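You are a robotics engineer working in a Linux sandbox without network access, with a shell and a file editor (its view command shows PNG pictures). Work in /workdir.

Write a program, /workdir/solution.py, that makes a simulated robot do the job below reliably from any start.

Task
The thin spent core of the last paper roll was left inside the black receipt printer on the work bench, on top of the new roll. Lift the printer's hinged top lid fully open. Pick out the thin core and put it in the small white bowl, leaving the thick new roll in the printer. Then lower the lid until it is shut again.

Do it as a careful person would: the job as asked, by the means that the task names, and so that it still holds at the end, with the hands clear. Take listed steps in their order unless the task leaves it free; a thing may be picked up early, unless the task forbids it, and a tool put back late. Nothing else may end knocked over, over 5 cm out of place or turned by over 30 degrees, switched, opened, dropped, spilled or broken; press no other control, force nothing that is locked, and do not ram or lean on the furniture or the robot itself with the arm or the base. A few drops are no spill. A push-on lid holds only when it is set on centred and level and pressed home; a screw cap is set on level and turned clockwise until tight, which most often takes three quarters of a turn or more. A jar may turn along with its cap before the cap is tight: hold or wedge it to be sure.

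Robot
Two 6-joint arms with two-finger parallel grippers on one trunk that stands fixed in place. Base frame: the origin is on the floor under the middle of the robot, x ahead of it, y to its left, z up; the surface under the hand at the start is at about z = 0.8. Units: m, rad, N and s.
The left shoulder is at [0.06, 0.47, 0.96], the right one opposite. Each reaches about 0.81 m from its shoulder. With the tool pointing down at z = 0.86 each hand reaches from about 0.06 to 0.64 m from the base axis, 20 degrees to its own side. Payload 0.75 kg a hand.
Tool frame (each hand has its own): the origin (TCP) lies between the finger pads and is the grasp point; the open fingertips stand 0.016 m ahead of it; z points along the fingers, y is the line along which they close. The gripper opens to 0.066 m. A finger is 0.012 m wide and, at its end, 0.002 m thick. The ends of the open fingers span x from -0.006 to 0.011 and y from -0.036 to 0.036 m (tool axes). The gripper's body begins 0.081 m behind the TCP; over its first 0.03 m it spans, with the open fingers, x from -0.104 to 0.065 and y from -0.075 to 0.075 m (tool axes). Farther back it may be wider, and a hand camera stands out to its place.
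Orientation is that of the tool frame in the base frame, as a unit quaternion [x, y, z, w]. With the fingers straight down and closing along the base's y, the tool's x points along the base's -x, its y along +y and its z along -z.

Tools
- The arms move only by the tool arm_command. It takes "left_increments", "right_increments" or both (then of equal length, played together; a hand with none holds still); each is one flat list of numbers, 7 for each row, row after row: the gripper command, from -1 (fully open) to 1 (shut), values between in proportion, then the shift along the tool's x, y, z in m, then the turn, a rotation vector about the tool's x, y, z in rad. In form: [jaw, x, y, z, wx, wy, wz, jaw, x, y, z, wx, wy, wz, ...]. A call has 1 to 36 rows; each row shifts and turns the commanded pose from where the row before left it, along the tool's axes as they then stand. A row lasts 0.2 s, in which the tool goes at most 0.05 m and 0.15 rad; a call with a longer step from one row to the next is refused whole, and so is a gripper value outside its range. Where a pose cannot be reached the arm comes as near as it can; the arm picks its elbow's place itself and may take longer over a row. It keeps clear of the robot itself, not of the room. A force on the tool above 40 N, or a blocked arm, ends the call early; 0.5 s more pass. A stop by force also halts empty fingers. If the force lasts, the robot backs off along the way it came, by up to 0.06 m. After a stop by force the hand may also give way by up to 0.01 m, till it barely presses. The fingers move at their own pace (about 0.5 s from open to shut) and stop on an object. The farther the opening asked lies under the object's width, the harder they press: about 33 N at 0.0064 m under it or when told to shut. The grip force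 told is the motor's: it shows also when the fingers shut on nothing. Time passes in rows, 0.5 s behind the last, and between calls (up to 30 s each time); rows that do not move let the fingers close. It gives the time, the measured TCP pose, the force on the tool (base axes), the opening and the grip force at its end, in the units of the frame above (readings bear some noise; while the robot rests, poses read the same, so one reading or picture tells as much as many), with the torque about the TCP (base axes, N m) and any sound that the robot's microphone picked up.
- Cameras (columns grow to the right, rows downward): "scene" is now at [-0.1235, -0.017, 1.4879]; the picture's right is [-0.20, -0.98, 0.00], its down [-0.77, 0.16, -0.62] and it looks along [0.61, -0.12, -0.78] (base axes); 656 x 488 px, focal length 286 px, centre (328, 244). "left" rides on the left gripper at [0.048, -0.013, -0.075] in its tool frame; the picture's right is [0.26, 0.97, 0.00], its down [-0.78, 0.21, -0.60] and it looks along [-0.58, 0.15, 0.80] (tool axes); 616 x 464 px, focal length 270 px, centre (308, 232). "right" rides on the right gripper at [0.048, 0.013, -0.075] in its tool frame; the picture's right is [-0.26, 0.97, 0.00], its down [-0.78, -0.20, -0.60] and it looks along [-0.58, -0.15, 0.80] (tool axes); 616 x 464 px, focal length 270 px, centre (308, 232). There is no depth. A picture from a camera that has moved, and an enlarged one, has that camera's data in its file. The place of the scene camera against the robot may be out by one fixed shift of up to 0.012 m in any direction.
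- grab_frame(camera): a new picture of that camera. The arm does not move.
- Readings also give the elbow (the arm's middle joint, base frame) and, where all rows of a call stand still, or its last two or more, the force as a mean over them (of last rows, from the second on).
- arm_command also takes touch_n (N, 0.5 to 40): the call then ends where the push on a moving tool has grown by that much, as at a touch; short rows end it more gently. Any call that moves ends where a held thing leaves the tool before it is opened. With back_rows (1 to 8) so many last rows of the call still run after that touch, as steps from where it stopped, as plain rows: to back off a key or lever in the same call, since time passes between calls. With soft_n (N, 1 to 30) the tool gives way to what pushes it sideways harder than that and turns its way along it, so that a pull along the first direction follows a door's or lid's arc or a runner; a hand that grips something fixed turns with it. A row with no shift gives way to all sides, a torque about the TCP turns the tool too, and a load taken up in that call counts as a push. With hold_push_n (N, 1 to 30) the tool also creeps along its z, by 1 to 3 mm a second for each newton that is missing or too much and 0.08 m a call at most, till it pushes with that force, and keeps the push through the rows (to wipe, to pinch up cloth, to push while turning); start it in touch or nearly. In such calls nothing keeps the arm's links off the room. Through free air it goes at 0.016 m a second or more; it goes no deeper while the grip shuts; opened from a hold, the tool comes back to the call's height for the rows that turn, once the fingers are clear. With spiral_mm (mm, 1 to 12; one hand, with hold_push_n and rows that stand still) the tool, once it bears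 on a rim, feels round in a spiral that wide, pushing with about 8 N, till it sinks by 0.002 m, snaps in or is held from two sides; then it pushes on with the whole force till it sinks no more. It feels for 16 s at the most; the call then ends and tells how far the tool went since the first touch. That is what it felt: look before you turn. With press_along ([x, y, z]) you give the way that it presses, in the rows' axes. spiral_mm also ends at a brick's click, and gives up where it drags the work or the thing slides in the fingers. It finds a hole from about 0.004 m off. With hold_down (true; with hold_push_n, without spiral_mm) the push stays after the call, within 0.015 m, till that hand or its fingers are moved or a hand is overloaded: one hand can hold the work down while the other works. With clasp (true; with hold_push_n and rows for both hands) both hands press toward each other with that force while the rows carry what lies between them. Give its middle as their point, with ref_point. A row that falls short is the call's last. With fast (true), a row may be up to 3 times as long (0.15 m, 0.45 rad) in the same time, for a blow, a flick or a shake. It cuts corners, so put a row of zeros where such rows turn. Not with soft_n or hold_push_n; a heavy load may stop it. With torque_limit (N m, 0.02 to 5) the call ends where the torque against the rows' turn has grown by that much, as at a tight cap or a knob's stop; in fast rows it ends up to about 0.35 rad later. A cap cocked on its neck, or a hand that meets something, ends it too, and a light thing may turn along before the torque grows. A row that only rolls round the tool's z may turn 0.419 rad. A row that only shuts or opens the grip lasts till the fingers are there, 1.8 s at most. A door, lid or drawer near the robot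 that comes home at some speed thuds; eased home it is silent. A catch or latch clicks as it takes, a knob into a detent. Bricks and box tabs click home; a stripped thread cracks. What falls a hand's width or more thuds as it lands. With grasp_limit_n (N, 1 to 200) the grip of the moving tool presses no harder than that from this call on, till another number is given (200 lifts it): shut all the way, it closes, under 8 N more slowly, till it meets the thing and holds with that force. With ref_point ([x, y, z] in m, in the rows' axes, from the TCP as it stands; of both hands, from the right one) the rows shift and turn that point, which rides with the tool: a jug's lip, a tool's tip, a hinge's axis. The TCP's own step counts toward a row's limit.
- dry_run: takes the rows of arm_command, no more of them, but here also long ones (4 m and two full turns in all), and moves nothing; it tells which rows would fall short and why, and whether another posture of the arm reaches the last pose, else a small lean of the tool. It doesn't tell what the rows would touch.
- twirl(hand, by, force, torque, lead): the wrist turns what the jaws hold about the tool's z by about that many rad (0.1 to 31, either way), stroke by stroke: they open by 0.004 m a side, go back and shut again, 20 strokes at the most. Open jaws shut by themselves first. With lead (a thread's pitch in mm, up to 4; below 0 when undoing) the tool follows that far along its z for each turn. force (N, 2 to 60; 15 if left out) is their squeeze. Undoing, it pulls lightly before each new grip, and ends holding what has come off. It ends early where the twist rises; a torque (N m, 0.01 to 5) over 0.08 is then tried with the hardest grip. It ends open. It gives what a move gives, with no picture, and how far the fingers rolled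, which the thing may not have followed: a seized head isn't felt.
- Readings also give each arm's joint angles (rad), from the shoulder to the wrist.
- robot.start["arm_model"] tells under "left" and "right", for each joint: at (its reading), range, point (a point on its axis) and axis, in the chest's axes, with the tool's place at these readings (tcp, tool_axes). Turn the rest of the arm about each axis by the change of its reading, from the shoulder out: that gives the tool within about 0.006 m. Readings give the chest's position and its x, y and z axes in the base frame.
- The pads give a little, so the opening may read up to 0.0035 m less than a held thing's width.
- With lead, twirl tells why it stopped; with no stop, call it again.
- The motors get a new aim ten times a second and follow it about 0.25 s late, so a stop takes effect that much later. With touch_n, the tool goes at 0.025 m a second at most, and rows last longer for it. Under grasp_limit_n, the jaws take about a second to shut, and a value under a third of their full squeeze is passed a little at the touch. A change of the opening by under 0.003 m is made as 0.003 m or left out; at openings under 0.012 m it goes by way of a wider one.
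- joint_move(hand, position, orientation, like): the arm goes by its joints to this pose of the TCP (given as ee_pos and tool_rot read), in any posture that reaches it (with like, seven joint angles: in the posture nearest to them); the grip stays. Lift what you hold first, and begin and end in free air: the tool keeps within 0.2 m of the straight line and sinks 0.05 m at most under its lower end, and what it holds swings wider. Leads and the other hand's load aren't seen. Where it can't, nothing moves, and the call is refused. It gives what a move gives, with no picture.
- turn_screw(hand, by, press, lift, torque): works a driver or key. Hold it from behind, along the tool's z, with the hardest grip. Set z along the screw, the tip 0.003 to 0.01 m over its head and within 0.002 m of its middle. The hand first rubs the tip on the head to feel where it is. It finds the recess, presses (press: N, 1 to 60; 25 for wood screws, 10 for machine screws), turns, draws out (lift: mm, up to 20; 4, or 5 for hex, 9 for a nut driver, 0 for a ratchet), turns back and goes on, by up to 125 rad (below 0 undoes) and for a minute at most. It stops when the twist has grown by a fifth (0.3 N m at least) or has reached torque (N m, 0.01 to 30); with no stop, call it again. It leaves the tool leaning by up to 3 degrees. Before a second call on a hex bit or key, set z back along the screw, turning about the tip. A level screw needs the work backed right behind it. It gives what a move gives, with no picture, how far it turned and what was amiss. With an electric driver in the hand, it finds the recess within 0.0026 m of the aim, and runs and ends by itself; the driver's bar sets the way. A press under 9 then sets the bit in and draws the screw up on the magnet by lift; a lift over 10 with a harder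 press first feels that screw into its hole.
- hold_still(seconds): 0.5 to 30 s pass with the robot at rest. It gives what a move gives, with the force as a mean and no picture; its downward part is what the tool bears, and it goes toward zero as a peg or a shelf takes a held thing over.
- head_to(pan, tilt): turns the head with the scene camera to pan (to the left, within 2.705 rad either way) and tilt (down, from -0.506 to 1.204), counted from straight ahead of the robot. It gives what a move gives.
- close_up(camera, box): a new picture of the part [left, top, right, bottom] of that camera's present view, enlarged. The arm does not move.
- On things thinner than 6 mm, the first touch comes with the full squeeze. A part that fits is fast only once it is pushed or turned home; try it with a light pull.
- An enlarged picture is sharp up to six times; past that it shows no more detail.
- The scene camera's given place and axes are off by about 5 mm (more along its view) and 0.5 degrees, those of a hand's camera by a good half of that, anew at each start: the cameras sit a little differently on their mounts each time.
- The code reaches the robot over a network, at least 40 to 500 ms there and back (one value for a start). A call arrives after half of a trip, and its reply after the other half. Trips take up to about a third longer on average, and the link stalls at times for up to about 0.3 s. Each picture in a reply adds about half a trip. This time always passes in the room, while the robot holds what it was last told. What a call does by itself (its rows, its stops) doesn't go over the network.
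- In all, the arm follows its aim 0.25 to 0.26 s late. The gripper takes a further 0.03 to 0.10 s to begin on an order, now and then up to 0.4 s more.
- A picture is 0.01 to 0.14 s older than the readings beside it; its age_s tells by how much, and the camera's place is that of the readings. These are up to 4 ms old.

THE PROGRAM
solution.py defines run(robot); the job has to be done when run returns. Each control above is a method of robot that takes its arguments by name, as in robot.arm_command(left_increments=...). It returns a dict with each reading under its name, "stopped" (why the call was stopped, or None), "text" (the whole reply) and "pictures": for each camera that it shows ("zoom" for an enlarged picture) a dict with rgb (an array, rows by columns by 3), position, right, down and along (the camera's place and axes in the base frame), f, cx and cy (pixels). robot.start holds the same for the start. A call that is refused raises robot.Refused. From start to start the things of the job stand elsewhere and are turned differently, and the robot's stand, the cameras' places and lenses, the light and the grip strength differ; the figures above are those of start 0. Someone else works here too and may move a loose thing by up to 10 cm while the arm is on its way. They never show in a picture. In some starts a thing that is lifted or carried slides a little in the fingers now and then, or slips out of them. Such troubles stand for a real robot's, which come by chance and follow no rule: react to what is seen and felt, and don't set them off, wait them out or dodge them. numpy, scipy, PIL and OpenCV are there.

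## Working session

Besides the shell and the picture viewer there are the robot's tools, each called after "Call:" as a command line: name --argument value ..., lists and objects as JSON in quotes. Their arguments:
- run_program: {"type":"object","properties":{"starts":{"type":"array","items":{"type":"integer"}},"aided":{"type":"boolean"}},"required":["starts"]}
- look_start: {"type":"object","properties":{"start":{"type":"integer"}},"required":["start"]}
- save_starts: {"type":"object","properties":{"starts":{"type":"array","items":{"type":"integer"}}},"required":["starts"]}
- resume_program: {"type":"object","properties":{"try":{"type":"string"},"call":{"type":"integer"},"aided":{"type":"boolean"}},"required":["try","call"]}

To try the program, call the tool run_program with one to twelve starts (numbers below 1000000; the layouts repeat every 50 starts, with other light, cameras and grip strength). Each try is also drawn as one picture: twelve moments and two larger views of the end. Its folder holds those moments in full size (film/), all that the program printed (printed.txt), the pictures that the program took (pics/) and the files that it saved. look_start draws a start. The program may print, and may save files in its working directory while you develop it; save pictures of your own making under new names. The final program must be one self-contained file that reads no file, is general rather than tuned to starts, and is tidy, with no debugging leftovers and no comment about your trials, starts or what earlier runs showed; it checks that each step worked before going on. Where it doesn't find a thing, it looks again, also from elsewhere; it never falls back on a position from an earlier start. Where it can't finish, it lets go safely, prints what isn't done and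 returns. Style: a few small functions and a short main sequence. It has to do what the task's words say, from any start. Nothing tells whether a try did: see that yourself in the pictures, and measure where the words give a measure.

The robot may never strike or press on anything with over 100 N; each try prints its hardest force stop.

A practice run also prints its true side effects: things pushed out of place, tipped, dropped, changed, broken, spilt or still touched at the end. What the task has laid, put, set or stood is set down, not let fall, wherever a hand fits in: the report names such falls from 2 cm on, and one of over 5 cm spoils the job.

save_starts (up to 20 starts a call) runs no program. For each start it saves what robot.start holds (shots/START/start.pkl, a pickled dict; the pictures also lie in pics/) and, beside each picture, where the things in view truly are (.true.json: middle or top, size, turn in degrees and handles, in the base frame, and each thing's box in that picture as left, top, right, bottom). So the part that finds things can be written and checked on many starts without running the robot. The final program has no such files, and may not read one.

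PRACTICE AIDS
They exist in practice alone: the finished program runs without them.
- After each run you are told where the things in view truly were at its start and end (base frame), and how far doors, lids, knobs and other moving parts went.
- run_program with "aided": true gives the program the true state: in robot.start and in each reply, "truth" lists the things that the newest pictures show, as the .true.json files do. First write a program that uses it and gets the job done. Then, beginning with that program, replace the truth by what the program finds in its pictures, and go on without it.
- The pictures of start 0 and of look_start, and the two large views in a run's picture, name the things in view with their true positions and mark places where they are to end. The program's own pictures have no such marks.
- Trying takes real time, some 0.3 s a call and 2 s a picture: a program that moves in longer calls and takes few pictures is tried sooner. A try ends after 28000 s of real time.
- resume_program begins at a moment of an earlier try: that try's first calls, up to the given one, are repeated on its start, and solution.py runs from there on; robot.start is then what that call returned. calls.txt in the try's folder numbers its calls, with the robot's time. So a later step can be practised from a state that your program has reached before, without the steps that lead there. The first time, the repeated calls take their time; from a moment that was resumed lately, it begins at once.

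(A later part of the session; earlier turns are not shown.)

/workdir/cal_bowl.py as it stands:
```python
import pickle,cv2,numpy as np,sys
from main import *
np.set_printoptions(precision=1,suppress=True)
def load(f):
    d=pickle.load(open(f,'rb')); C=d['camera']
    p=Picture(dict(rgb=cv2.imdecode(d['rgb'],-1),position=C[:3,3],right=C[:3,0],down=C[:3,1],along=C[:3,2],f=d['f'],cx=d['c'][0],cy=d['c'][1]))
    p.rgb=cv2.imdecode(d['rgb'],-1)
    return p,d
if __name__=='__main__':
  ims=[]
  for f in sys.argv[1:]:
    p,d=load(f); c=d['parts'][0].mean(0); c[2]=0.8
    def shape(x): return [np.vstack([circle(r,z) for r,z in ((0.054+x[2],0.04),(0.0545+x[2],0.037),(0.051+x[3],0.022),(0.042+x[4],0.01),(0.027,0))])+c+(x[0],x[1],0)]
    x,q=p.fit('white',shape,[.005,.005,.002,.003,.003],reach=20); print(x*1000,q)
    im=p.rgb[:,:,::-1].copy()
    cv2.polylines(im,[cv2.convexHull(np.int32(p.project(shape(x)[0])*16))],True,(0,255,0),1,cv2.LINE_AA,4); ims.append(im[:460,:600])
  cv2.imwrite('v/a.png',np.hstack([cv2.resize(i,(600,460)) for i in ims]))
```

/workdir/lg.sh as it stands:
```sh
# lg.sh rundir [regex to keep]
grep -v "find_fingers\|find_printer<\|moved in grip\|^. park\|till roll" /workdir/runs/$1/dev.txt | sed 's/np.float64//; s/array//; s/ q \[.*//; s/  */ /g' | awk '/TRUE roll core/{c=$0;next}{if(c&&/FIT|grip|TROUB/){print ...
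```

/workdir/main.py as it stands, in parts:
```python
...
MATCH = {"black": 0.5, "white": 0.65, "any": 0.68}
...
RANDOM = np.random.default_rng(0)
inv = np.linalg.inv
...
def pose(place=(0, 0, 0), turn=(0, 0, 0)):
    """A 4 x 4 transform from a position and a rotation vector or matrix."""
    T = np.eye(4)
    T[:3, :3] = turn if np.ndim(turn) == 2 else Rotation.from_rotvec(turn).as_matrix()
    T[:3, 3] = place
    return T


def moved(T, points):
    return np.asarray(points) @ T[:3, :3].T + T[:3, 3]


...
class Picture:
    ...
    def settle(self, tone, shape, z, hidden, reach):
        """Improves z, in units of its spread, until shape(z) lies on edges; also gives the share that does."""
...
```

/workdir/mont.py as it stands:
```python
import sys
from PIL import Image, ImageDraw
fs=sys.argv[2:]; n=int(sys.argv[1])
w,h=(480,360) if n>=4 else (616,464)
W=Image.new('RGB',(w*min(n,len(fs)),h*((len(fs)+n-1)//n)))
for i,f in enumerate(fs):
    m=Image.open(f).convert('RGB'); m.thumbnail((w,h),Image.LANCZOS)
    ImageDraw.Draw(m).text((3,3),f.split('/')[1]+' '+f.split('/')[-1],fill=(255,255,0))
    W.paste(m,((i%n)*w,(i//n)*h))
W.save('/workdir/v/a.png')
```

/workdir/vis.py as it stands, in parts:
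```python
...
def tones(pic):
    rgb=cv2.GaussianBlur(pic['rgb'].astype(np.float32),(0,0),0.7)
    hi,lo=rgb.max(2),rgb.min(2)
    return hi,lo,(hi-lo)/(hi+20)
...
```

Call:
run_program --starts '[19,50,52,53,55,57,59,62,64,69]' --aided true

```text
start 19: the program ran to its end; ended at 255 s after 159 calls; force stops 0; side effects: none; picture: runs/016_start19/film.png
truly, at the start (base frame, m): receipt printer paper lid middle [0.474, 0.2, 0.912], turned to -0.0 degrees (shut 0.0, open 95.0); spent roll core middle [0.4, 0.2, 0.94], turned -90.0 degrees; small bowl middle [0.375, 0.019, 0.821], turned 1.0 degrees; receipt printer middle [0.45, 0.2, 0.861], turned -90.0 degrees; leather strap middle [0.515, -0.5, 0.802], turned -92.0 degrees; ribbon bracelet middle [0.525, 0.44, 0.811], turned -90.0 degrees; leather strap middle [0.57, -0.48, 0.802], turned -90.0 degrees; receipt printer cord middle [0.59, 0.176, 0.836]
truly, at the end (base frame, m): receipt printer paper lid middle [0.473, 0.202, 0.912], turned to -0.0 degrees (shut 0.0, open 95.0); spent roll core middle [0.376, 0.019, 0.828], turned 90.0 degrees; small bowl middle [0.375, 0.019, 0.821], turned 1.0 degrees; receipt printer middle [0.449, 0.202, 0.861], turned -90.0 degrees; ribbon bracelet middle [0.525, 0.44, 0.811], turned -90.0 degrees; leather strap middle [0.515, -0.5, 0.802], turned -92.0 degrees; leather strap middle [0.57, -0.48, 0.802], turned -90.0 degrees; sponge middle [0.55, 0.6, 0.816]; corded bracelet middle [0.55, -0.29, 0.808], turned -90.0 degrees; box lid middle [0.642, 0.41, 0.832], turned -86.0 degrees
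truly, parts that move: receipt printer paper lid turns from 0 (shut) to 95 (open) degrees: -0 at the start, -0 to 95 on the way, -0 at the end; brown fob key ring turns from -120 (shut) to 120 (open) degrees: -0.1 at the start, -0.1 to -0.1 on the way, -0.1 at the end; teal fob key ring turns from -120 (shut) to 120 (open) degrees: -0.1 at the start, -0.1 to -0.1 on the way, -0.1 at the end; brown fob rivet slides from 0 (shut) to 3 (open) mm: 0 at the start, 0 to 0 on the way, 0 at the end; teal fob rivet slides from 0 (shut) to 3 (open) mm: 0 at the start, 0 to 0 on the way, 0 at the end; press lever turns from 0 (shut) to 63 (open) degrees: -0 at the start, -0 to -0 on the way, -0 at the end; press ram slides from 0 (shut) to 30 (open) mm: 0 at the start, 0 to 0 on the way, 0 at the end
Trying again: the right hand does not see the core where it was
Done: the core is in the bowl and the lid is shut.

start 50: the program ran to its end; ended at 173 s after 107 calls; force stops 0; side effects: none; picture: runs/016_start50/film.png
truly, at the start (base frame, m): receipt printer paper lid middle [0.474, 0.1, 0.912], turned to -0.0 degrees (shut 0.0, open 95.0); spent roll core middle [0.4, 0.1, 0.94], turned -90.0 degrees; small bowl middle [0.399, -0.086, 0.821], turned -53.0 degrees; receipt printer middle [0.45, 0.1, 0.861], turned -90.0 degrees; care card middle [0.535, -0.072, 0.801], turned -90.0 degrees; ribbon bracelet middle [0.525, 0.34, 0.811], turned -90.0 degrees
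truly, at the end (base frame, m): receipt printer paper lid middle [0.47, 0.102, 0.912], turned to -0.0 degrees (shut 0.0, open 95.0); spent roll core middle [0.4, -0.084, 0.828], turned -93.0 degrees; small bowl middle [0.399, -0.086, 0.821], turned -54.0 degrees; sponge middle [0.55, 0.5, 0.816]; ribbon bracelet middle [0.525, 0.34, 0.811], turned -90.0 degrees; corded bracelet middle [0.55, -0.39, 0.808], turned -90.0 degrees; leather strap middle [0.515, -0.6, 0.802], turned -92.0 degrees; leather strap middle [0.57, -0.58, 0.802], turned -90.0 degrees; receipt printer middle [0.446, 0.102, 0.861], turned -90.0 degrees; leather key fob middle [0.55, -0.21, 0.803], turned -90.0 degrees; box lid middle [0.642, 0.31, 0.832], turned -86.0 degrees; press lever middle [0.749, -0.414, 1.098], turned to -0.0 degrees (shut 0.0, open 63.0); ribbon bracelet middle [0.625, -0.3, 0.812], turned -90.0 degrees
truly, parts that move: receipt printer paper lid turns from 0 (shut) to 95 (open) degrees: -0 at the start, -0 to 95 on the way, -0 at the end; press ram slides from 0 (shut) to 30 (open) mm: 0 at the start, 0 to 0 on the way, 0 at the end; brown fob rivet slides from 0 (shut) to 3 (open) mm: 0 at the start, 0 to 0 on the way, 0 at the end; brown fob key ring turns from -120 (shut) to 120 (open) degrees: -0.1 at the start, -0.1 to -0.1 on the way, -0.1 at the end; teal fob rivet slides from 0 (shut) to 3 (open) mm: 0 at the start, 0 to 0 on the way, 0 at the end; teal fob key ring turns from -120 (shut) to 120 (open) degrees: -0.1 at the start, -0.1 to -0.1 on the way, -0.1 at the end; press lever turns from 0 (shut) to 63 (open) degrees: -0 at the start, -0 to -0 on the way, -0 at the end
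Done: the core is in the bowl and the lid is shut.

start 52: the program ran to its end; ended at 193 s after 138 calls; force stops 0; side effects: none; picture: runs/016_start52/film.png
truly, at the start (base frame, m): receipt printer paper lid middle [0.524, 0.2, 0.912], turned to -0.0 degrees (shut 0.0, open 95.0); spent roll core middle [0.45, 0.2, 0.94], turned -90.0 degrees; small bowl middle [0.408, -0.119, 0.821], turned -19.0 degrees; receipt printer middle [0.5, 0.2, 0.861], turned -90.0 degrees; leather strap middle [0.565, -0.5, 0.802], turned -92.0 degrees
truly, at the end (base frame, m): receipt printer paper lid middle [0.523, 0.201, 0.912], turned to -0.0 degrees (shut 0.0, open 95.0); spent roll core middle [0.408, -0.118, 0.828], turned 88.0 degrees; small bowl middle [0.408, -0.119, 0.821], turned -19.0 degrees; receipt printer middle [0.499, 0.201, 0.861], turned -89.0 degrees; ribbon bracelet middle [0.575, 0.44, 0.811], turned -90.0 degrees; leather strap middle [0.565, -0.5, 0.802], turned -92.0 degrees
truly, parts that move: receipt printer paper lid turns from 0 (shut) to 95 (open) degrees: -0 at the start, -0 to 94.9 on the way, -0 at the end; tag drawer slides from 0 (shut) to 320 (open) mm: 0 at the start, 0 to 0 on the way, 0 at the end; brown fob key ring turns from -120 (shut) to 120 (open) degrees: -0.1 at the start, -0.1 to -0.1 on the way, -0.1 at the end; teal fob key ring turns from -120 (shut) to 120 (open) degrees: -0.1 at the start, -0.1 to -0.1 on the way, -0.1 at the end; strap drawer slides from 0 (shut) to 320 (open) mm: 0 at the start, 0 to 0 on the way, 0 at the end; brown fob rivet slides from 0 (shut) to 3 (open) mm: 0 at the start, 0 to 0 on the way, 0 at the end; teal fob rivet slides from 0 (shut) to 3 (open)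 mm: 0 at the start, 0 to 0 on the way, 0 at the end; burnisher switch turns from 0 (shut) to 60 (open) degrees: 0 at the start, 0 to 0 on the way, 0 at the end
Done: the core is in the bowl and the lid is shut.

start 53: the program ran to its end; ended at 249 s after 167 calls; force stops 0; side effects: none; picture: runs/016_start53/film.png
truly, at the start (base frame, m): receipt printer paper lid middle [0.524, 0.15, 0.912], turned to -0.0 degrees (shut 0.0, open 95.0); spent roll core middle [0.45, 0.15, 0.94], turned -90.0 degrees; small bowl middle [0.479, -0.206, 0.821], turned -154.0 degrees; receipt printer middle [0.5, 0.15, 0.861], turned -90.0 degrees
truly, at the end (base frame, m): receipt printer paper lid middle [0.521, 0.153, 0.912], turned to -0.0 degrees (shut 0.0, open 95.0); spent roll core middle [0.479, -0.207, 0.828], turned 92.0 degrees; small bowl middle [0.479, -0.206, 0.821], turned -154.0 degrees; ribbon bracelet middle [0.575, 0.39, 0.811], turned -90.0 degrees; receipt printer middle [0.497, 0.153, 0.861], turned -90.0 degrees; leather strap middle [0.565, -0.55, 0.802], turned -92.0 degrees; sponge middle [0.6, 0.55, 0.816]; corded bracelet middle [0.6, -0.34, 0.808], turned -90.0 degrees
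truly, parts that move: receipt printer paper lid turns from 0 (shut) to 95 (open) degrees: -0 at the start, -0 to 94.8 on the way, -0 at the end; tag drawer slides from 0 (shut) to 320 (open) mm: 0 at the start, 0 to 0 on the way, 0 at the end; brown fob key ring turns from -120 (shut) to 120 (open) degrees: -0.1 at the start, -0.1 to -0.1 on the way, -0.1 at the end; teal fob key ring turns from -120 (shut) to 120 (open) degrees: -0.1 at the start, -0.1 to -0.1 on the way, -0.1 at the end; strap drawer slides from 0 (shut) to 320 (open) mm: 0 at the start, 0 to 0 on the way, 0 at the end; brown fob rivet slides from 0 (shut) to 3 (open) mm: 0 at the start, 0 to 0 on the way, 0 at the end; teal fob rivet slides from 0 (shut) to 3 (open) mm: 0 at the start, 0 to 0 on the way, 0 at the end; tool drawer slides from 0 (shut) to 320 (open) mm: 0 at the start, 0 to 0 on the way, 0 at the end
Trying again: the right hand does not see the core where it was
Done: the core is in the bowl and the lid is shut.

start 55: the program ran to its end; ended at 217 s after 145 calls; force stops 0; side effects: none; picture: runs/016_start55/film.png
truly, at the start (base frame, m): receipt printer paper lid middle [0.474, 0.2, 0.912], turned to -0.0 degrees (shut 0.0, open 95.0); spent roll core middle [0.4, 0.2, 0.94], turned -90.0 degrees; small bowl middle [0.296, -0.091, 0.821], turned 4.0 degrees; receipt printer middle [0.45, 0.2, 0.861], turned -90.0 degrees; leather strap middle [0.515, -0.5, 0.802], turned -92.0 degrees; leather strap middle [0.57, -0.48, 0.802], turned -90.0 degrees
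truly, at the end (base frame, m): receipt printer paper lid middle [0.474, 0.199, 0.912], turned to -0.0 degrees (shut 0.0, open 95.0); spent roll core middle [0.295, -0.089, 0.828], turned 91.0 degrees; small bowl middle [0.296, -0.091, 0.821], turned 4.0 degrees; ribbon bracelet middle [0.525, 0.44, 0.811], turned -90.0 degrees; receipt printer middle [0.45, 0.199, 0.861], turned -90.0 degrees; leather strap middle [0.515, -0.5, 0.802], turned -92.0 degrees; sponge middle [0.55, 0.6, 0.816]; leather strap middle [0.57, -0.48, 0.802], turned -90.0 degrees; corded bracelet middle [0.55, -0.29, 0.808], turned -90.0 degrees; box lid middle [0.642, 0.41, 0.832], turned -86.0 degrees
truly, parts that move: receipt printer paper lid turns from 0 (shut) to 95 (open) degrees: -0 at the start, -0 to 95 on the way, -0 at the end; brown fob key ring turns from -120 (shut) to 120 (open) degrees: -0.1 at the start, -0.1 to -0.1 on the way, -0.1 at the end; teal fob key ring turns from -120 (shut) to 120 (open) degrees: -0.1 at the start, -0.1 to -0.1 on the way, -0.1 at the end; brown fob rivet slides from 0 (shut) to 3 (open) mm: 0 at the start, 0 to 0 on the way, 0 at the end; teal fob rivet slides from 0 (shut) to 3 (open) mm: 0 at the start, 0 to 0 on the way, 0 at the end; tool drawer slides from 0 (shut) to 320 (open) mm: 0 at the start, 0 to 0 on the way, 0 at the end; burnishing wheel turns from 0 (shut) to 360 (open) degrees: -0 at the start, -0 to -0 on the way, -0 at the end; burnisher switch turns from 0 (shut) to 60 (open) degrees: 0 at the start, 0 to 0 on the way, 0 at the end
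Done: the core is in the bowl and the lid is shut.

start 57: the program ran to its end; ended at 152 s after 107 calls; force stops 0; side effects: none; picture: runs/016_start57/film.png
truly, at the start (base frame, m): receipt printer paper lid middle [0.474, 0.15, 0.912], turned to -0.0 degrees (shut 0.0, open 95.0); spent roll core middle [0.4, 0.15, 0.94], turned -90.0 degrees; small bowl middle [0.392, -0.156, 0.821], turned -177.0 degrees; receipt printer middle [0.45, 0.15, 0.861], turned -90.0 degrees; leather strap middle [0.515, -0.55, 0.802], turned -92.0 degrees; receipt printer cord middle [0.59, 0.126, 0.836]; corded bracelet middle [0.55, -0.34, 0.808], turned -90.0 degrees; leather strap middle [0.57, -0.53, 0.802], turned -90.0 degrees
truly, at the end (base frame, m): receipt printer paper lid middle [0.47, 0.15, 0.912], turned to -0.0 degrees (shut 0.0, open 95.0); spent roll core middle [0.391, -0.156, 0.828], turned -89.0 degrees; small bowl middle [0.392, -0.156, 0.821], turned -177.0 degrees; ribbon bracelet middle [0.525, 0.39, 0.811], turned -90.0 degrees; sponge middle [0.55, 0.55, 0.816]; leather strap middle [0.515, -0.55, 0.802], turned -92.0 degrees; corded bracelet middle [0.55, -0.34, 0.808], turned -90.0 degrees; receipt printer middle [0.447, 0.15, 0.861], turned -89.0 degrees; leather strap middle [0.57, -0.53, 0.802], turned -90.0 degrees; box lid middle [0.642, 0.36, 0.832], turned -86.0 degrees
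truly, parts that move: receipt printer paper lid turns from 0 (shut) to 95 (open) degrees: -0 at the start, -0 to 95 on the way, -0 at the end; burnisher switch turns from 0 (shut) to 60 (open) degrees: 0 at the start, 0 to 0 on the way, 0 at the end; burnishing wheel turns from 0 (shut) to 360 (open) degrees: -0 at the start, -0 to -0 on the way, -0 at the end; press ram slides from 0 (shut) to 30 (open) mm: 0 at the start, 0 to 0 on the way, 0 at the end; brown fob rivet slides from 0 (shut) to 3 (open) mm: 0 at the start, 0 to 0 on the way, 0 at the end; brown fob key ring turns from -120 (shut) to 120 (open) degrees: -0.1 at the start, -0.1 to -0.1 on the way, -0.1 at the end; teal fob rivet slides from 0 (shut) to 3 (open) mm: 0 at the start, 0 to 0 on the way, 0 at the end; teal fob key ring turns from -120 (shut) to 120 (open) degrees: -0.1 at the start, -0.1 to -0.1 on the way, -0.1 at the end
Done: the core is in the bowl and the lid is shut.

start 59: the program ran to its end; ended at 188 s after 139 calls; force stops 0; side effects: none; picture: runs/016_start59/film.png
truly, at the start (base frame, m): receipt printer paper lid middle [0.474, 0.15, 0.912], turned to -0.0 degrees (shut 0.0, open 95.0); spent roll core middle [0.4, 0.15, 0.94], turned -90.0 degrees; small bowl middle [0.476, -0.15, 0.821], turned 175.0 degrees; receipt printer middle [0.45, 0.15, 0.861], turned -90.0 degrees; leather strap middle [0.515, -0.55, 0.802], turned -92.0 degrees; corded bracelet middle [0.55, -0.34, 0.808], turned -90.0 degrees
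truly, at the end (base frame, m): receipt printer paper lid middle [0.467, 0.149, 0.912], turned to -0.0 degrees (shut 0.0, open 95.0); spent roll core middle [0.477, -0.151, 0.828], turned -88.0 degrees; small bowl middle [0.476, -0.15, 0.821], turned 175.0 degrees; ribbon bracelet middle [0.525, 0.39, 0.811], turned -90.0 degrees; sponge middle [0.55, 0.55, 0.816]; leather strap middle [0.515, -0.55, 0.802], turned -92.0 degrees; corded bracelet middle [0.55, -0.34, 0.808], turned -90.0 degrees; receipt printer middle [0.444, 0.151, 0.861], turned -93.0 degrees; leather strap middle [0.57, -0.53, 0.802], turned -90.0 degrees; box lid middle [0.642, 0.36, 0.832], turned -86.0 degrees; gift box middle [0.642, 0.36, 0.816], turned -86.0 degrees
truly, parts that move: receipt printer paper lid turns from 0 (shut) to 95 (open) degrees: -0 at the start, -0 to 95 on the way, -0 at the end; burnishing wheel turns from 0 (shut) to 360 (open) degrees: -0 at the start, -0 to -0 on the way, -0 at the end; burnisher switch turns from 0 (shut) to 60 (open) degrees: 0 at the start, 0 to 0 on the way, 0 at the end; press ram slides from 0 (shut) to 30 (open) mm: 0 at the start, 0 to 0 on the way, 0 at the end; brown fob key ring turns from -120 (shut) to 120 (open) degrees: -0.1 at the start, -0.1 to -0.1 on the way, -0.1 at the end; teal fob rivet slides from 0 (shut) to 3 (open) mm: 0 at the start, 0 to 0 on the way, 0 at the end; teal fob key ring turns from -120 (shut) to 120 (open) degrees: -0.1 at the start, -0.1 to -0.1 on the way, -0.1 at the end; brown fob rivet slides from 0 (shut) to 3 (open) mm: 0 at the start, 0 to 0 on the way, 0 at the end
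Trying again: the lid's tab is not in the left hand
Done: the core is in the bowl and the lid is shut.

start 62: the program ran to its end; ended at 217 s after 142 calls; force stops 0; side effects: none; picture: runs/016_start62/film.png
truly, at the start (base frame, m): receipt printer paper lid middle [0.474, 0.2, 0.912], turned to -0.0 degrees (shut 0.0, open 95.0); spent roll core middle [0.4, 0.2, 0.94], turned -90.0 degrees; small bowl middle [0.293, -0.05, 0.821], turned 105.0 degrees; receipt printer middle [0.45, 0.2, 0.861], turned -90.0 degrees; leather strap middle [0.515, -0.5, 0.802], turned -92.0 degrees; ribbon bracelet middle [0.525, 0.44, 0.811], turned -90.0 degrees; receipt printer cord middle [0.59, 0.176, 0.836]; leather strap middle [0.57, -0.48, 0.802], turned -90.0 degrees
truly, at the end (base frame, m): receipt printer paper lid middle [0.473, 0.202, 0.912], turned to -0.0 degrees (shut 0.0, open 95.0); spent roll core middle [0.293, -0.048, 0.828], turned 93.0 degrees; small bowl middle [0.293, -0.05, 0.821], turned 105.0 degrees; receipt printer middle [0.449, 0.203, 0.861], turned -91.0 degrees; ribbon bracelet middle [0.525, 0.44, 0.811], turned -90.0 degrees; leather strap middle [0.515, -0.5, 0.802], turned -92.0 degrees; leather strap middle [0.57, -0.48, 0.802], turned -90.0 degrees; corded bracelet middle [0.55, -0.29, 0.808], turned -90.0 degrees; sponge middle [0.55, 0.6, 0.816]; box lid middle [0.642, 0.41, 0.832], turned -86.0 degrees; gift box middle [0.642, 0.41, 0.816], turned -86.0 degrees
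truly, parts that move: receipt printer paper lid turns from 0 (shut) to 95 (open) degrees: -0 at the start, -0 to 95 on the way, -0 at the end; brown fob key ring turns from -120 (shut) to 120 (open) degrees: -0.1 at the start, -0.1 to -0.1 on the way, -0.1 at the end; teal fob key ring turns from -120 (shut) to 120 (open) degrees: -0.1 at the start, -0.1 to -0.1 on the way, -0.1 at the end; teal fob rivet slides from 0 (shut) to 3 (open) mm: 0 at the start, 0 to 0 on the way, 0 at the end; burnishing wheel turns from 0 (shut) to 360 (open) degrees: -0 at the start, -0 to -0 on the way, -0 at the end; brown fob rivet slides from 0 (shut) to 3 (open) mm: 0 at the start, 0 to 0 on the way, 0 at the end
Done: the core is in the bowl and the lid is shut.

start 64: the program ran to its end; ended at 338 s after 200 calls; force stops 0; side effects: none; picture: runs/016_start64/film.png
truly, at the start (base frame, m): receipt printer paper lid middle [0.474, 0.15, 0.912], turned to -0.0 degrees (shut 0.0, open 95.0); spent roll core middle [0.4, 0.15, 0.94], turned -90.0 degrees; small bowl middle [0.343, -0.034, 0.821], turned -107.0 degrees; receipt printer middle [0.45, 0.15, 0.861], turned -90.0 degrees; leather strap middle [0.515, -0.55, 0.802], turned -92.0 degrees; corded bracelet middle [0.55, -0.34, 0.808], turned -90.0 degrees; leather strap middle [0.57, -0.53, 0.802], turned -90.0 degrees
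truly, at the end (base frame, m): receipt printer paper lid middle [0.472, 0.154, 0.912], turned to -0.0 degrees (shut 0.0, open 95.0); spent roll core middle [0.25, 0.131, 0.811], turned -1.0 degrees; small bowl middle [0.343, -0.034, 0.821], turned -107.0 degrees; ribbon bracelet middle [0.525, 0.39, 0.811], turned -90.0 degrees; leather strap middle [0.515, -0.55, 0.802], turned -92.0 degrees; receipt printer middle [0.448, 0.154, 0.861], turned -91.0 degrees; sponge middle [0.55, 0.55, 0.816]; corded bracelet middle [0.55, -0.34, 0.808], turned -90.0 degrees; leather strap middle [0.57, -0.53, 0.802], turned -90.0 degrees
truly, parts that move: receipt printer paper lid turns from 0 (shut) to 95 (open) degrees: -0 at the start, -0 to 95 on the way, -0 at the end; brown fob key ring turns from -120 (shut) to 120 (open) degrees: -0.1 at the start, -0.1 to -0.1 on the way, -0.1 at the end; teal fob key ring turns from -120 (shut) to 120 (open) degrees: -0.1 at the start, -0.1 to -0.1 on the way, -0.1 at the end; teal fob rivet slides from 0 (shut) to 3 (open) mm: 0 at the start, 0 to 0 on the way, 0 at the end; brown fob rivet slides from 0 (shut) to 3 (open) mm: 0 at the start, 0 to 0 on the way, 0 at the end
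Trying again: the right hand does not see the core where it was
Trying again: the right hand does not see the core where it was
Trying again: the right hand does not see the core where it was
Trying again: the right hand does not see the core where it was
Trying again: the right hand does not see the core where it was
Trying again: the right hand does not see the core where it was
Trying again: the right hand does not see the core where it was
Not done: put the core in the bowl

start 69: the program ran to its end; ended at 198 s after 146 calls; force stops 0; side effects: none; picture: runs/016_start69/film.png
truly, at the start (base frame, m): receipt printer paper lid middle [0.474, 0.2, 0.912], turned to -0.0 degrees (shut 0.0, open 95.0); spent roll core middle [0.4, 0.2, 0.94], turned -90.0 degrees; small bowl middle [0.375, 0.019, 0.821], turned 1.0 degrees; receipt printer middle [0.45, 0.2, 0.861], turned -90.0 degrees; leather strap middle [0.515, -0.5, 0.802], turned -92.0 degrees; ribbon bracelet middle [0.525, 0.44, 0.811], turned -90.0 degrees; leather strap middle [0.57, -0.48, 0.802], turned -90.0 degrees; receipt printer cord middle [0.59, 0.176, 0.836]
truly, at the end (base frame, m): receipt printer paper lid middle [0.475, 0.206, 0.912], turned to -0.0 degrees (shut 0.0, open 95.0); spent roll core middle [0.375, 0.018, 0.828], turned 91.0 degrees; small bowl middle [0.375, 0.019, 0.821], turned 1.0 degrees; ribbon bracelet middle [0.525, 0.44, 0.811], turned -90.0 degrees; receipt printer middle [0.451, 0.207, 0.861], turned -92.0 degrees; leather strap middle [0.515, -0.5, 0.802], turned -92.0 degrees; leather strap middle [0.57, -0.48, 0.802], turned -90.0 degrees; sponge middle [0.55, 0.6, 0.816]; corded bracelet middle [0.55, -0.29, 0.808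], turned -90.0 degrees; box lid middle [0.642, 0.41, 0.832], turned -86.0 degrees
truly, parts that move: receipt printer paper lid turns from 0 (shut) to 95 (open) degrees: -0 at the start, -0 to 95 on the way, -0 at the end; brown fob key ring turns from -120 (shut) to 120 (open) degrees: -0.1 at the start, -0.1 to -0.1 on the way, -0.1 at the end; teal fob key ring turns from -120 (shut) to 120 (open) degrees: -0.1 at the start, -0.1 to -0.1 on the way, -0.1 at the end; brown fob rivet slides from 0 (shut) to 3 (open) mm: 0 at the start, 0 to 0 on the way, 0 at the end; strap drawer slides from 0 (shut) to 320 (open) mm: 0 at the start, 0 to 0 on the way, 0 at the end; press ram slides from 0 (shut) to 30 (open) mm: 0 at the start, 0 to 0 on the way, 0 at the end; teal fob rivet slides from 0 (shut) to 3 (open) mm: 0 at the start, 0 to 0 on the way, 0 at the end
Done: the core is in the bowl and the lid is shut.
```

```bash
cd /workdir; bash lg.sh 016_start64 | grep -B16 -A8 -m1 TROUB | cut -c1-125; echo; bash lg.sh 016_start19 | grep -B7 -A1 -m1 TROUB | cut -c1-125; echo;  bash lg.sh 016_start53 | grep -B7 -A1 -m1 TROUB | cut -c1-125; echo; bash lg.sh 016_start59 | grep -B11 -A1 -m1 TROUB | cut -c1-125
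```

```text
 TRUE pt printer ([0.452, 0.152, 0.861], -91.0, 0)
 grip [(0.0658, 0.0), (0.066, 0.0)]
 TRUE paper lid 93.3
 TRUE pt printer ([0.451, 0.152, 0.861], -91.0, 0)
 find_printer (([0.4651, 0.1599, 0.8 ]), (-1.7)) 94.0
 FIT 24 find_white<find_bowl white share 0.87 x [-11.8 1.4 1.2 0. ]
 find_bowl (([ 0.3542, -0.0286, 0.8012]), (0.0)) 
 find_printer (([0.4653, 0.16 , 0.8 ]), (-1.7)) 94.1
 FIT 28 find_white<find_core white share 0.90 x [-8.1 -4.4 2. 22.7]
 find_core (([0.2792, 0.0816, 0.813 ]), (1.3)) 
r take_core t121 to [0.209 0.08 0.891] err [ 0.6 -2.8 -10.7] rot [-1. -0.3 0.1] w 0.0499 F [0. 7. 6.]
r take_core t122 to [0.209 0.08 0.891] err [ 1.2 -3. -8.3] rot [-1.2 -0.3 -0. ] w 0.0499 F [ -0. -18. -4.]
 FIT 29 sight<take_core any share 0.89 x [ 11.3 12.3 -0.1 -15.7 -42.7 -13.2]
r take_core t124 to [0.252 0.081 0.862] err [0.7 0.7 0.2] rot [ 0. -0.2 -0. ] w 0.0499 F [ 1. 17. 1.]
 TRUE roll core ([0.25, 0.131, 0.811], -1.0, 30)
 FIT 30 sight<take_core any share 0.04 x [-2.1 -1.8 -2.9 1.8 3. 0.3]
TROUBLE the right hand does not see the core where it was
 grip [(0.0658, 0.0), (0.066, 0.2)]
 FIT 32 find_white<find_bowl white share 0.86 x [-11.5 1.3 1.1 0. ]
 find_bowl (([ 0.3545, -0.0287, 0.8011]), (0.0)) 
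 find_printer (([0.4651, 0.1599, 0.8 ]), (-1.7)) 93.9
 FIT 36 find_white<find_core white share 0.89 x [ -7.9 -6.6 1.5 -16.2]
 find_core (([0.2612, 0.1394, 0.8125]), (-0.9)) 
r take_core t148 to [0.175 0.126 0.883] err [ 0.9 -1.8 -9.6] rot [-1.4 0.2 0.1] w 0.0499 F [-2. 9. 5.]
 FIT 37 sight<take_core any share 0.60 x [ 3.3 12.8 0. -25.2 -25.6 -11.1]

r take_core t127 to [ 0.224 -0.058 0.893] err [-0.7 -1.2 -6.4] rot [-0.8 -0.5 0.1] w 0.05 F [1. 5. 6.]
 TRUE roll core ([0.336, -0.099, 0.811], -1.0, 0)
 FIT 32 sight<take_core any share 0.71 x [-19.6 21.9 -17.3 -38.1 -14.9 -10.8]
r take_core t131 to [ 0.267 -0.059 0.864] err [-0.4 -0.8 -2.2] rot [-0. -0.2 -0.1] w 0.05 F [-1. 4. 3.]
 FIT 33 sight<take_core any share 0.71 x [-12.9 6.4 5. -1.8 -15.6 6. ]
r take_core t134 to [ 0.284 -0.059 0.839] err [ 0.4 -0.6 1.6] rot [0.1 0.3 0. ] w 0.05 F [ -5. -14. 3.]
 FIT 34 sight<take_core any share 0.55 x [-2.7 2.5 5.4 0.4 -8.2 2.7]
TROUBLE the right hand does not see the core where it was
 grip [(0.066, 0.0), (0.066, 0.0)]

 FIT 32 find_white<find_core white share 0.96 x [-4.6 -5.8 2.1 24.5]
 find_core (([0.382 , 0.0082, 0.8131]), (1.4)) 
r take_core t124 to [0.311 0.007 0.891] err [ 3.9 -3.6 -7.8] rot [-1.3 0.1 0.6] w 0.0499 F [-1. 2. 6.]
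 FIT 33 sight<take_core any share 0.99 x [ 12.5 -14.9 -2.6 15.3 -3.3 -8.5]
r take_core t126 to [0.354 0.008 0.862] err [1.8 0.4 1.4] rot [-0.2 -0.5 0.2] w 0.0499 F [ -4. -11. 4.]
 TRUE roll core ([0.446, -0.033, 0.811], 1.0, 0)
 FIT 34 sight<take_core any share 0.03 x [-0.4 -0.5 -0. 0.9 0. 0.7]
TROUBLE the right hand does not see the core where it was
 grip [(0.066, 0.1), (0.066, 0.1)]

 TRUE pt printer ([0.449, 0.151, 0.861], -91.0, 0)
l swing_lid t63 to [0.403 0.16 0.993] err [-6.6 -3.3 -2.6] rot [ 0.5 0.8 -0.8] w 0.0498 F [-7. 1. -7.]
 TRUE paper lid 17.9
STOPPED stopped in row 4 (left hand): the held thing left the tool; the commanded pose is now the measured one
 TRUE paper lid 20.7
 TRUE pt printer ([0.449, 0.156, 0.866], -91.0, 4)
l swing_lid t66 to [0.449 0.16 1.039] err [-46.2 -9.1 -35.9] rot [-0.1 0.3 -2. ] w 0.0148 F [-1. -1. -1.]
 TEXT heard: click
 TRUE paper lid -0.0
 TRUE pt printer ([0.448, 0.153, 0.861], -91.0, 0)
 TRUE roll core ([0.373, -0.368, 0.848], -91.0, 9)
TROUBLE the lid's tab is not in the left hand
 grip [(0.0657, 0.0), (0.0217, 9.9)]
```

```bash
cd /workdir && python3 mont.py 4 runs/016_start64/fit37.jpg runs/016_start64/fit44.jpg runs/016_start19/fit32.jpg runs/016_start19/fit33.jpg runs/016_start19/fit34.jpg runs/016_start59/fit15.jpg runs/016_start59/fit16.jpg runs/016_start64/fit29.jpg; bash lg.sh 016_start59 | grep -B22 -m1 STOPPED | cut -c1-125; bash lg.sh 016_start64 'sight<take'
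```

```text
r take_core t31 to [0.393 0.151 0.995] err [-1. 0.9 -0.1] rot [ 0.3 -0.2 0.3] w 0.0217 F [-20. -30. -8.]
 TRUE roll core ([0.4, 0.153, 0.988], -94.0, 0)
 FIT 11 find_held<take_core any share 0.83 x [-0.6 -0. 1.5 -3.3 33.6]
r make_way t40 to [ 0.365 -0.371 0.856] err [0.4 1.3 3.7] rot [ 0.3 -1.1 -0.7] w 0.0217 F [ 3. -2. 7.]
 find_printer (([0.4449, 0.1599, 0.8 ]), (0.1)) 0.0
l pinch_tab t47 to [0.273 0.16 0.997] err [ 0.7 -0.1 -1.1] rot [ 0.3 -0.2 0.1] w 0.0661 F [-0. 13. -1.]
 TRUE roll core ([0.374, -0.368, 0.849], -91.0, 9)
 FIT 15 sight<pinch_tab black share 0.77 x [-10.2 -23.3 19.3 53.9 -5.8 6.5]
l pinch_tab t50 to [0.348 0.16 0.967] err [-6.4 -8.7 6.4] rot [-0.4 -0.5 -1.2] w 0.0661 F [-3. 3. 4.]
l pinch_tab t52 to [0.348 0.16 0.967] err [ 1.5 -2. 1.7] rot [-0.5 -0.1 -0.2] w 0.0661 F [-2. -2. 6.]
 TRUE roll core ([0.373, -0.368, 0.849], -91.0, 9)
 FIT 16 sight<pinch_tab black share 0.64 x [-6.4 0.8 -5.7 -0.4 -2.7 -3.2]
l pinch_tab t54 to [0.383 0.16 0.949] err [-1.3 1. -2.2] rot [0.1 0. 0.3] w 0.0661 F [-8. 9. 4.]
l pinch_tab t55 to [0.383 0.16 0.949] err [ 1.7 -1.2 0.1] rot [-0.7 -0.5 0.4] w 0.0661 F [-6. 6. -1.]
l pinch_tab t56 to [0.383 0.16 0.949] err [ 1.6 -1. 0. ] rot [-0.1 -0.4 -0.1] w 0.0661 F [ 5. -8. -1.]
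l pinch_tab t58 to [0.383 0.16 0.934] err [ 3. -2.2 12.1] rot [-1.5 -1.4 0.2] w 0.0661 F [ 2. -5. 16.]
 TRUE roll core ([0.373, -0.369, 0.848], -91.0, 9)
 grip [(0.0502, 19.6), (0.0217, 9.8)]
 TRUE paper lid 17.7
 TRUE pt printer ([0.449, 0.151, 0.861], -91.0, 0)
l swing_lid t63 to [0.403 0.16 0.993] err [-6.6 -3.3 -2.6] rot [ 0.5 0.8 -0.8] w 0.0498 F [-7. 1. -7.]
 TRUE paper lid 17.9
STOPPED stopped in row 4 (left hand): the held thing left the tool; the commanded pose is now the measured one
 FIT 8 sight<take_core any share 0.95 x [ 12. 5.1 -1.5 -14. -48. -4.4]
 FIT 9 sight<take_core any share 0.96 x [ 0.8 2.2 1.2 -0.5 -4.5 1.2]
 FIT 10 sight<take_core any share 0.98 x [ 0.5 0.4 1.2 -1.8 4.2 -1.7]
 FIT 29 sight<take_core any share 0.89 x [ 11.3 12.3 -0.1 -15.7 -42.7 -13.2]
 FIT 30 sight<take_core any share 0.04 x [-2.1 -1.8 -2.9 1.8 3. 0.3]
 FIT 37 sight<take_core any share 0.60 x [ 3.3 12.8 0. -25.2 -25.6 -11.1]
 FIT 44 sight<take_core any share 0.63 x [ 2.4 13.2 -1.9 -22. -63.1 -15.8]
 FIT 51 sight<take_core any share 0.66 x [ 4.1 13.1 1. -24.8 -17. -8.9]
 FIT 58 sight<take_core any share 0.60 x [ 4.3 12.9 -0.2 -25.9 -22.1 -10.8]
 FIT 65 sight<take_core any share 0.73 x [ 4.1 13. 1.4 -26.2 -5.5 -5.5]
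 FIT 66 sight<take_core any share 0.66 x [ -1. -0. -0.7 -3.7 -11.4 -5.6]
 FIT 73 sight<take_core any share 0.74 x [ 4.9 12.9 1.7 -27.5 7.5 -4.3]
 FIT 74 sight<take_core any share 0.67 x [ -0.8 0.3 -0.8 -1.2 -17. -2.9]
```

View /workdir/v/a.png

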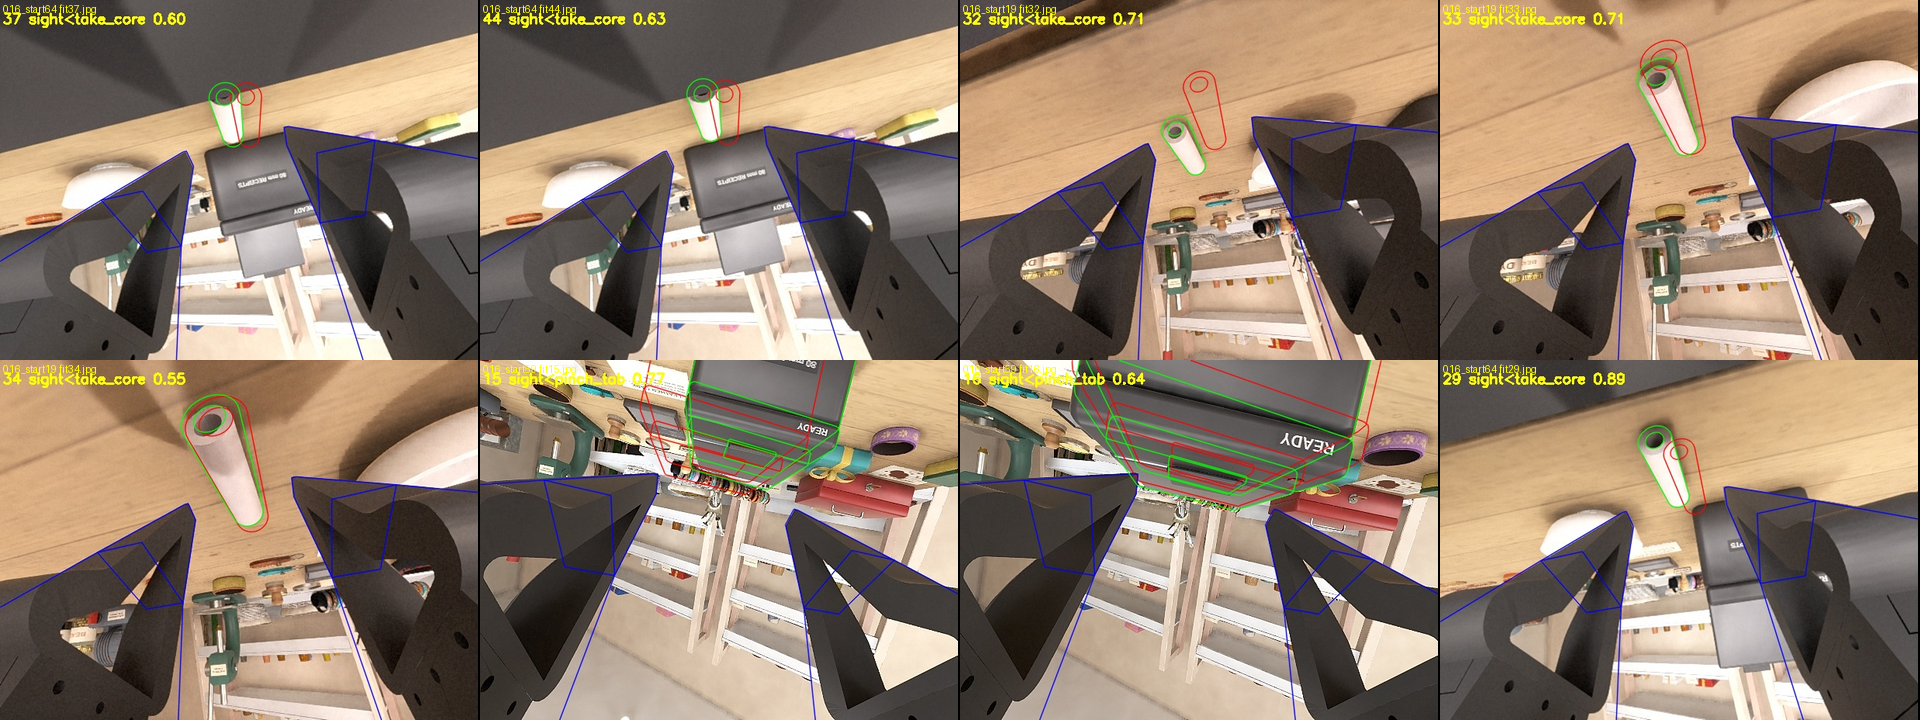

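```bash
cd /workdir
bash lg.sh 016_start59 'sight<pinch'; cat > t_59.py <<'EOF'
import sys
from main import *
from cal_bowl import load
np.set_printoptions(precision=0,suppress=True)
for f,s in (('016_start59/fit15',.012),('016_start59/fit16',.008),('016_start59/fit21',.012),('016_start59/fit22',.008)):
    p,d=load(f'runs/{f}.pkl'); S=np.array([s]*3+[4*s]*3); R={}
    for k in range(25):
        z,q=p.settle('black',lambda z:[moved(inv(pose(z[:3]*S[:3],z[3:]*S[3:])),P) for P in d['parts0']],RANDOM.standard_normal(6),d['hidden'],78)
        R.setdefault(tuple((z*S)[:3]//.005),[]).append((q,z*S*1000))
    print(f)
    for v in sorted(R.values(),key=lambda v:-max(a for a,b in v))[:4]: print('  ',len(v),round(v[0][0],2),v[0][1])
EOF
python3 t_59.py; python3 - <<'EOF'
import cv2,numpy as np
from cal_bowl import load
o=[]
for n in (15,16):
    p,d=load(f'runs/016_start59/fit{n}.pkl'); b=p.tones['black'][0]
    o.append(np.vstack([p.rgb[:230,:,::-1],cv2.cvtColor(np.uint8(((b[:230]+7)*80).clip(0,255)),cv2.COLOR_GRAY2BGR)]))
cv2.imwrite('v/a.png',cv2.resize(np.hstack(o),None,fx=1.4,fy=1.4))
EOF
```

```text
 FIT 15 sight<pinch_tab black share 0.77 x [-10.2 -23.3 19.3 53.9 -5.8 6.5]
 FIT 16 sight<pinch_tab black share 0.64 x [-6.4 0.8 -5.7 -0.4 -2.7 -3.2]
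 FIT 21 sight<pinch_tab black share 0.78 x [-15. -20.5 16.3 74.2 -26.9 31. ]
 FIT 22 sight<pinch_tab black share 0.69 x [-2.4 -0. -4.5 -1.5 -1.4 3.6]
 FIT 38 sight<pinch_tab black share 0.88 x [-10.2 -13.5 19.1 79. -44.5 91.6]
 FIT 39 sight<pinch_tab black share 0.90 x [ 3.1 1.7 -0.8 -8.8 5.3 10.1]
016_start59/fit15
   23 0.77 [-10. -23. -20.  54.  -5.   5.]
   1 0.77 [-10. -23. -20.  55.  -6.   7.]
   1 0.59 [-14. -13.  -1.  56.   2.  -9.]
016_start59/fit16
   9 0.68 [ 11.   1.  -2.   9. -18.  25.]
   14 0.66 [  9.   1.  -2.   3. -10.   8.]
   1 0.63 [  9.   4.   1.  10. -17.  14.]
   1 0.44 [-13.   8. -10. -23. -61.  33.]
016_start59/fit21
   10 0.77 [ -5. -21. -21.  74. -26.  29.]
   9 0.77 [ -5. -21. -21.  75. -28.  30.]
   2 0.73 [-11. -23. -20.  57.   2.  -0.]
   1 0.57 [-14. -14.  -4.  61.   5.  -9.]
016_start59/fit22
   25 0.78 [  8.   1.   1.  18. -23.  50.]
```

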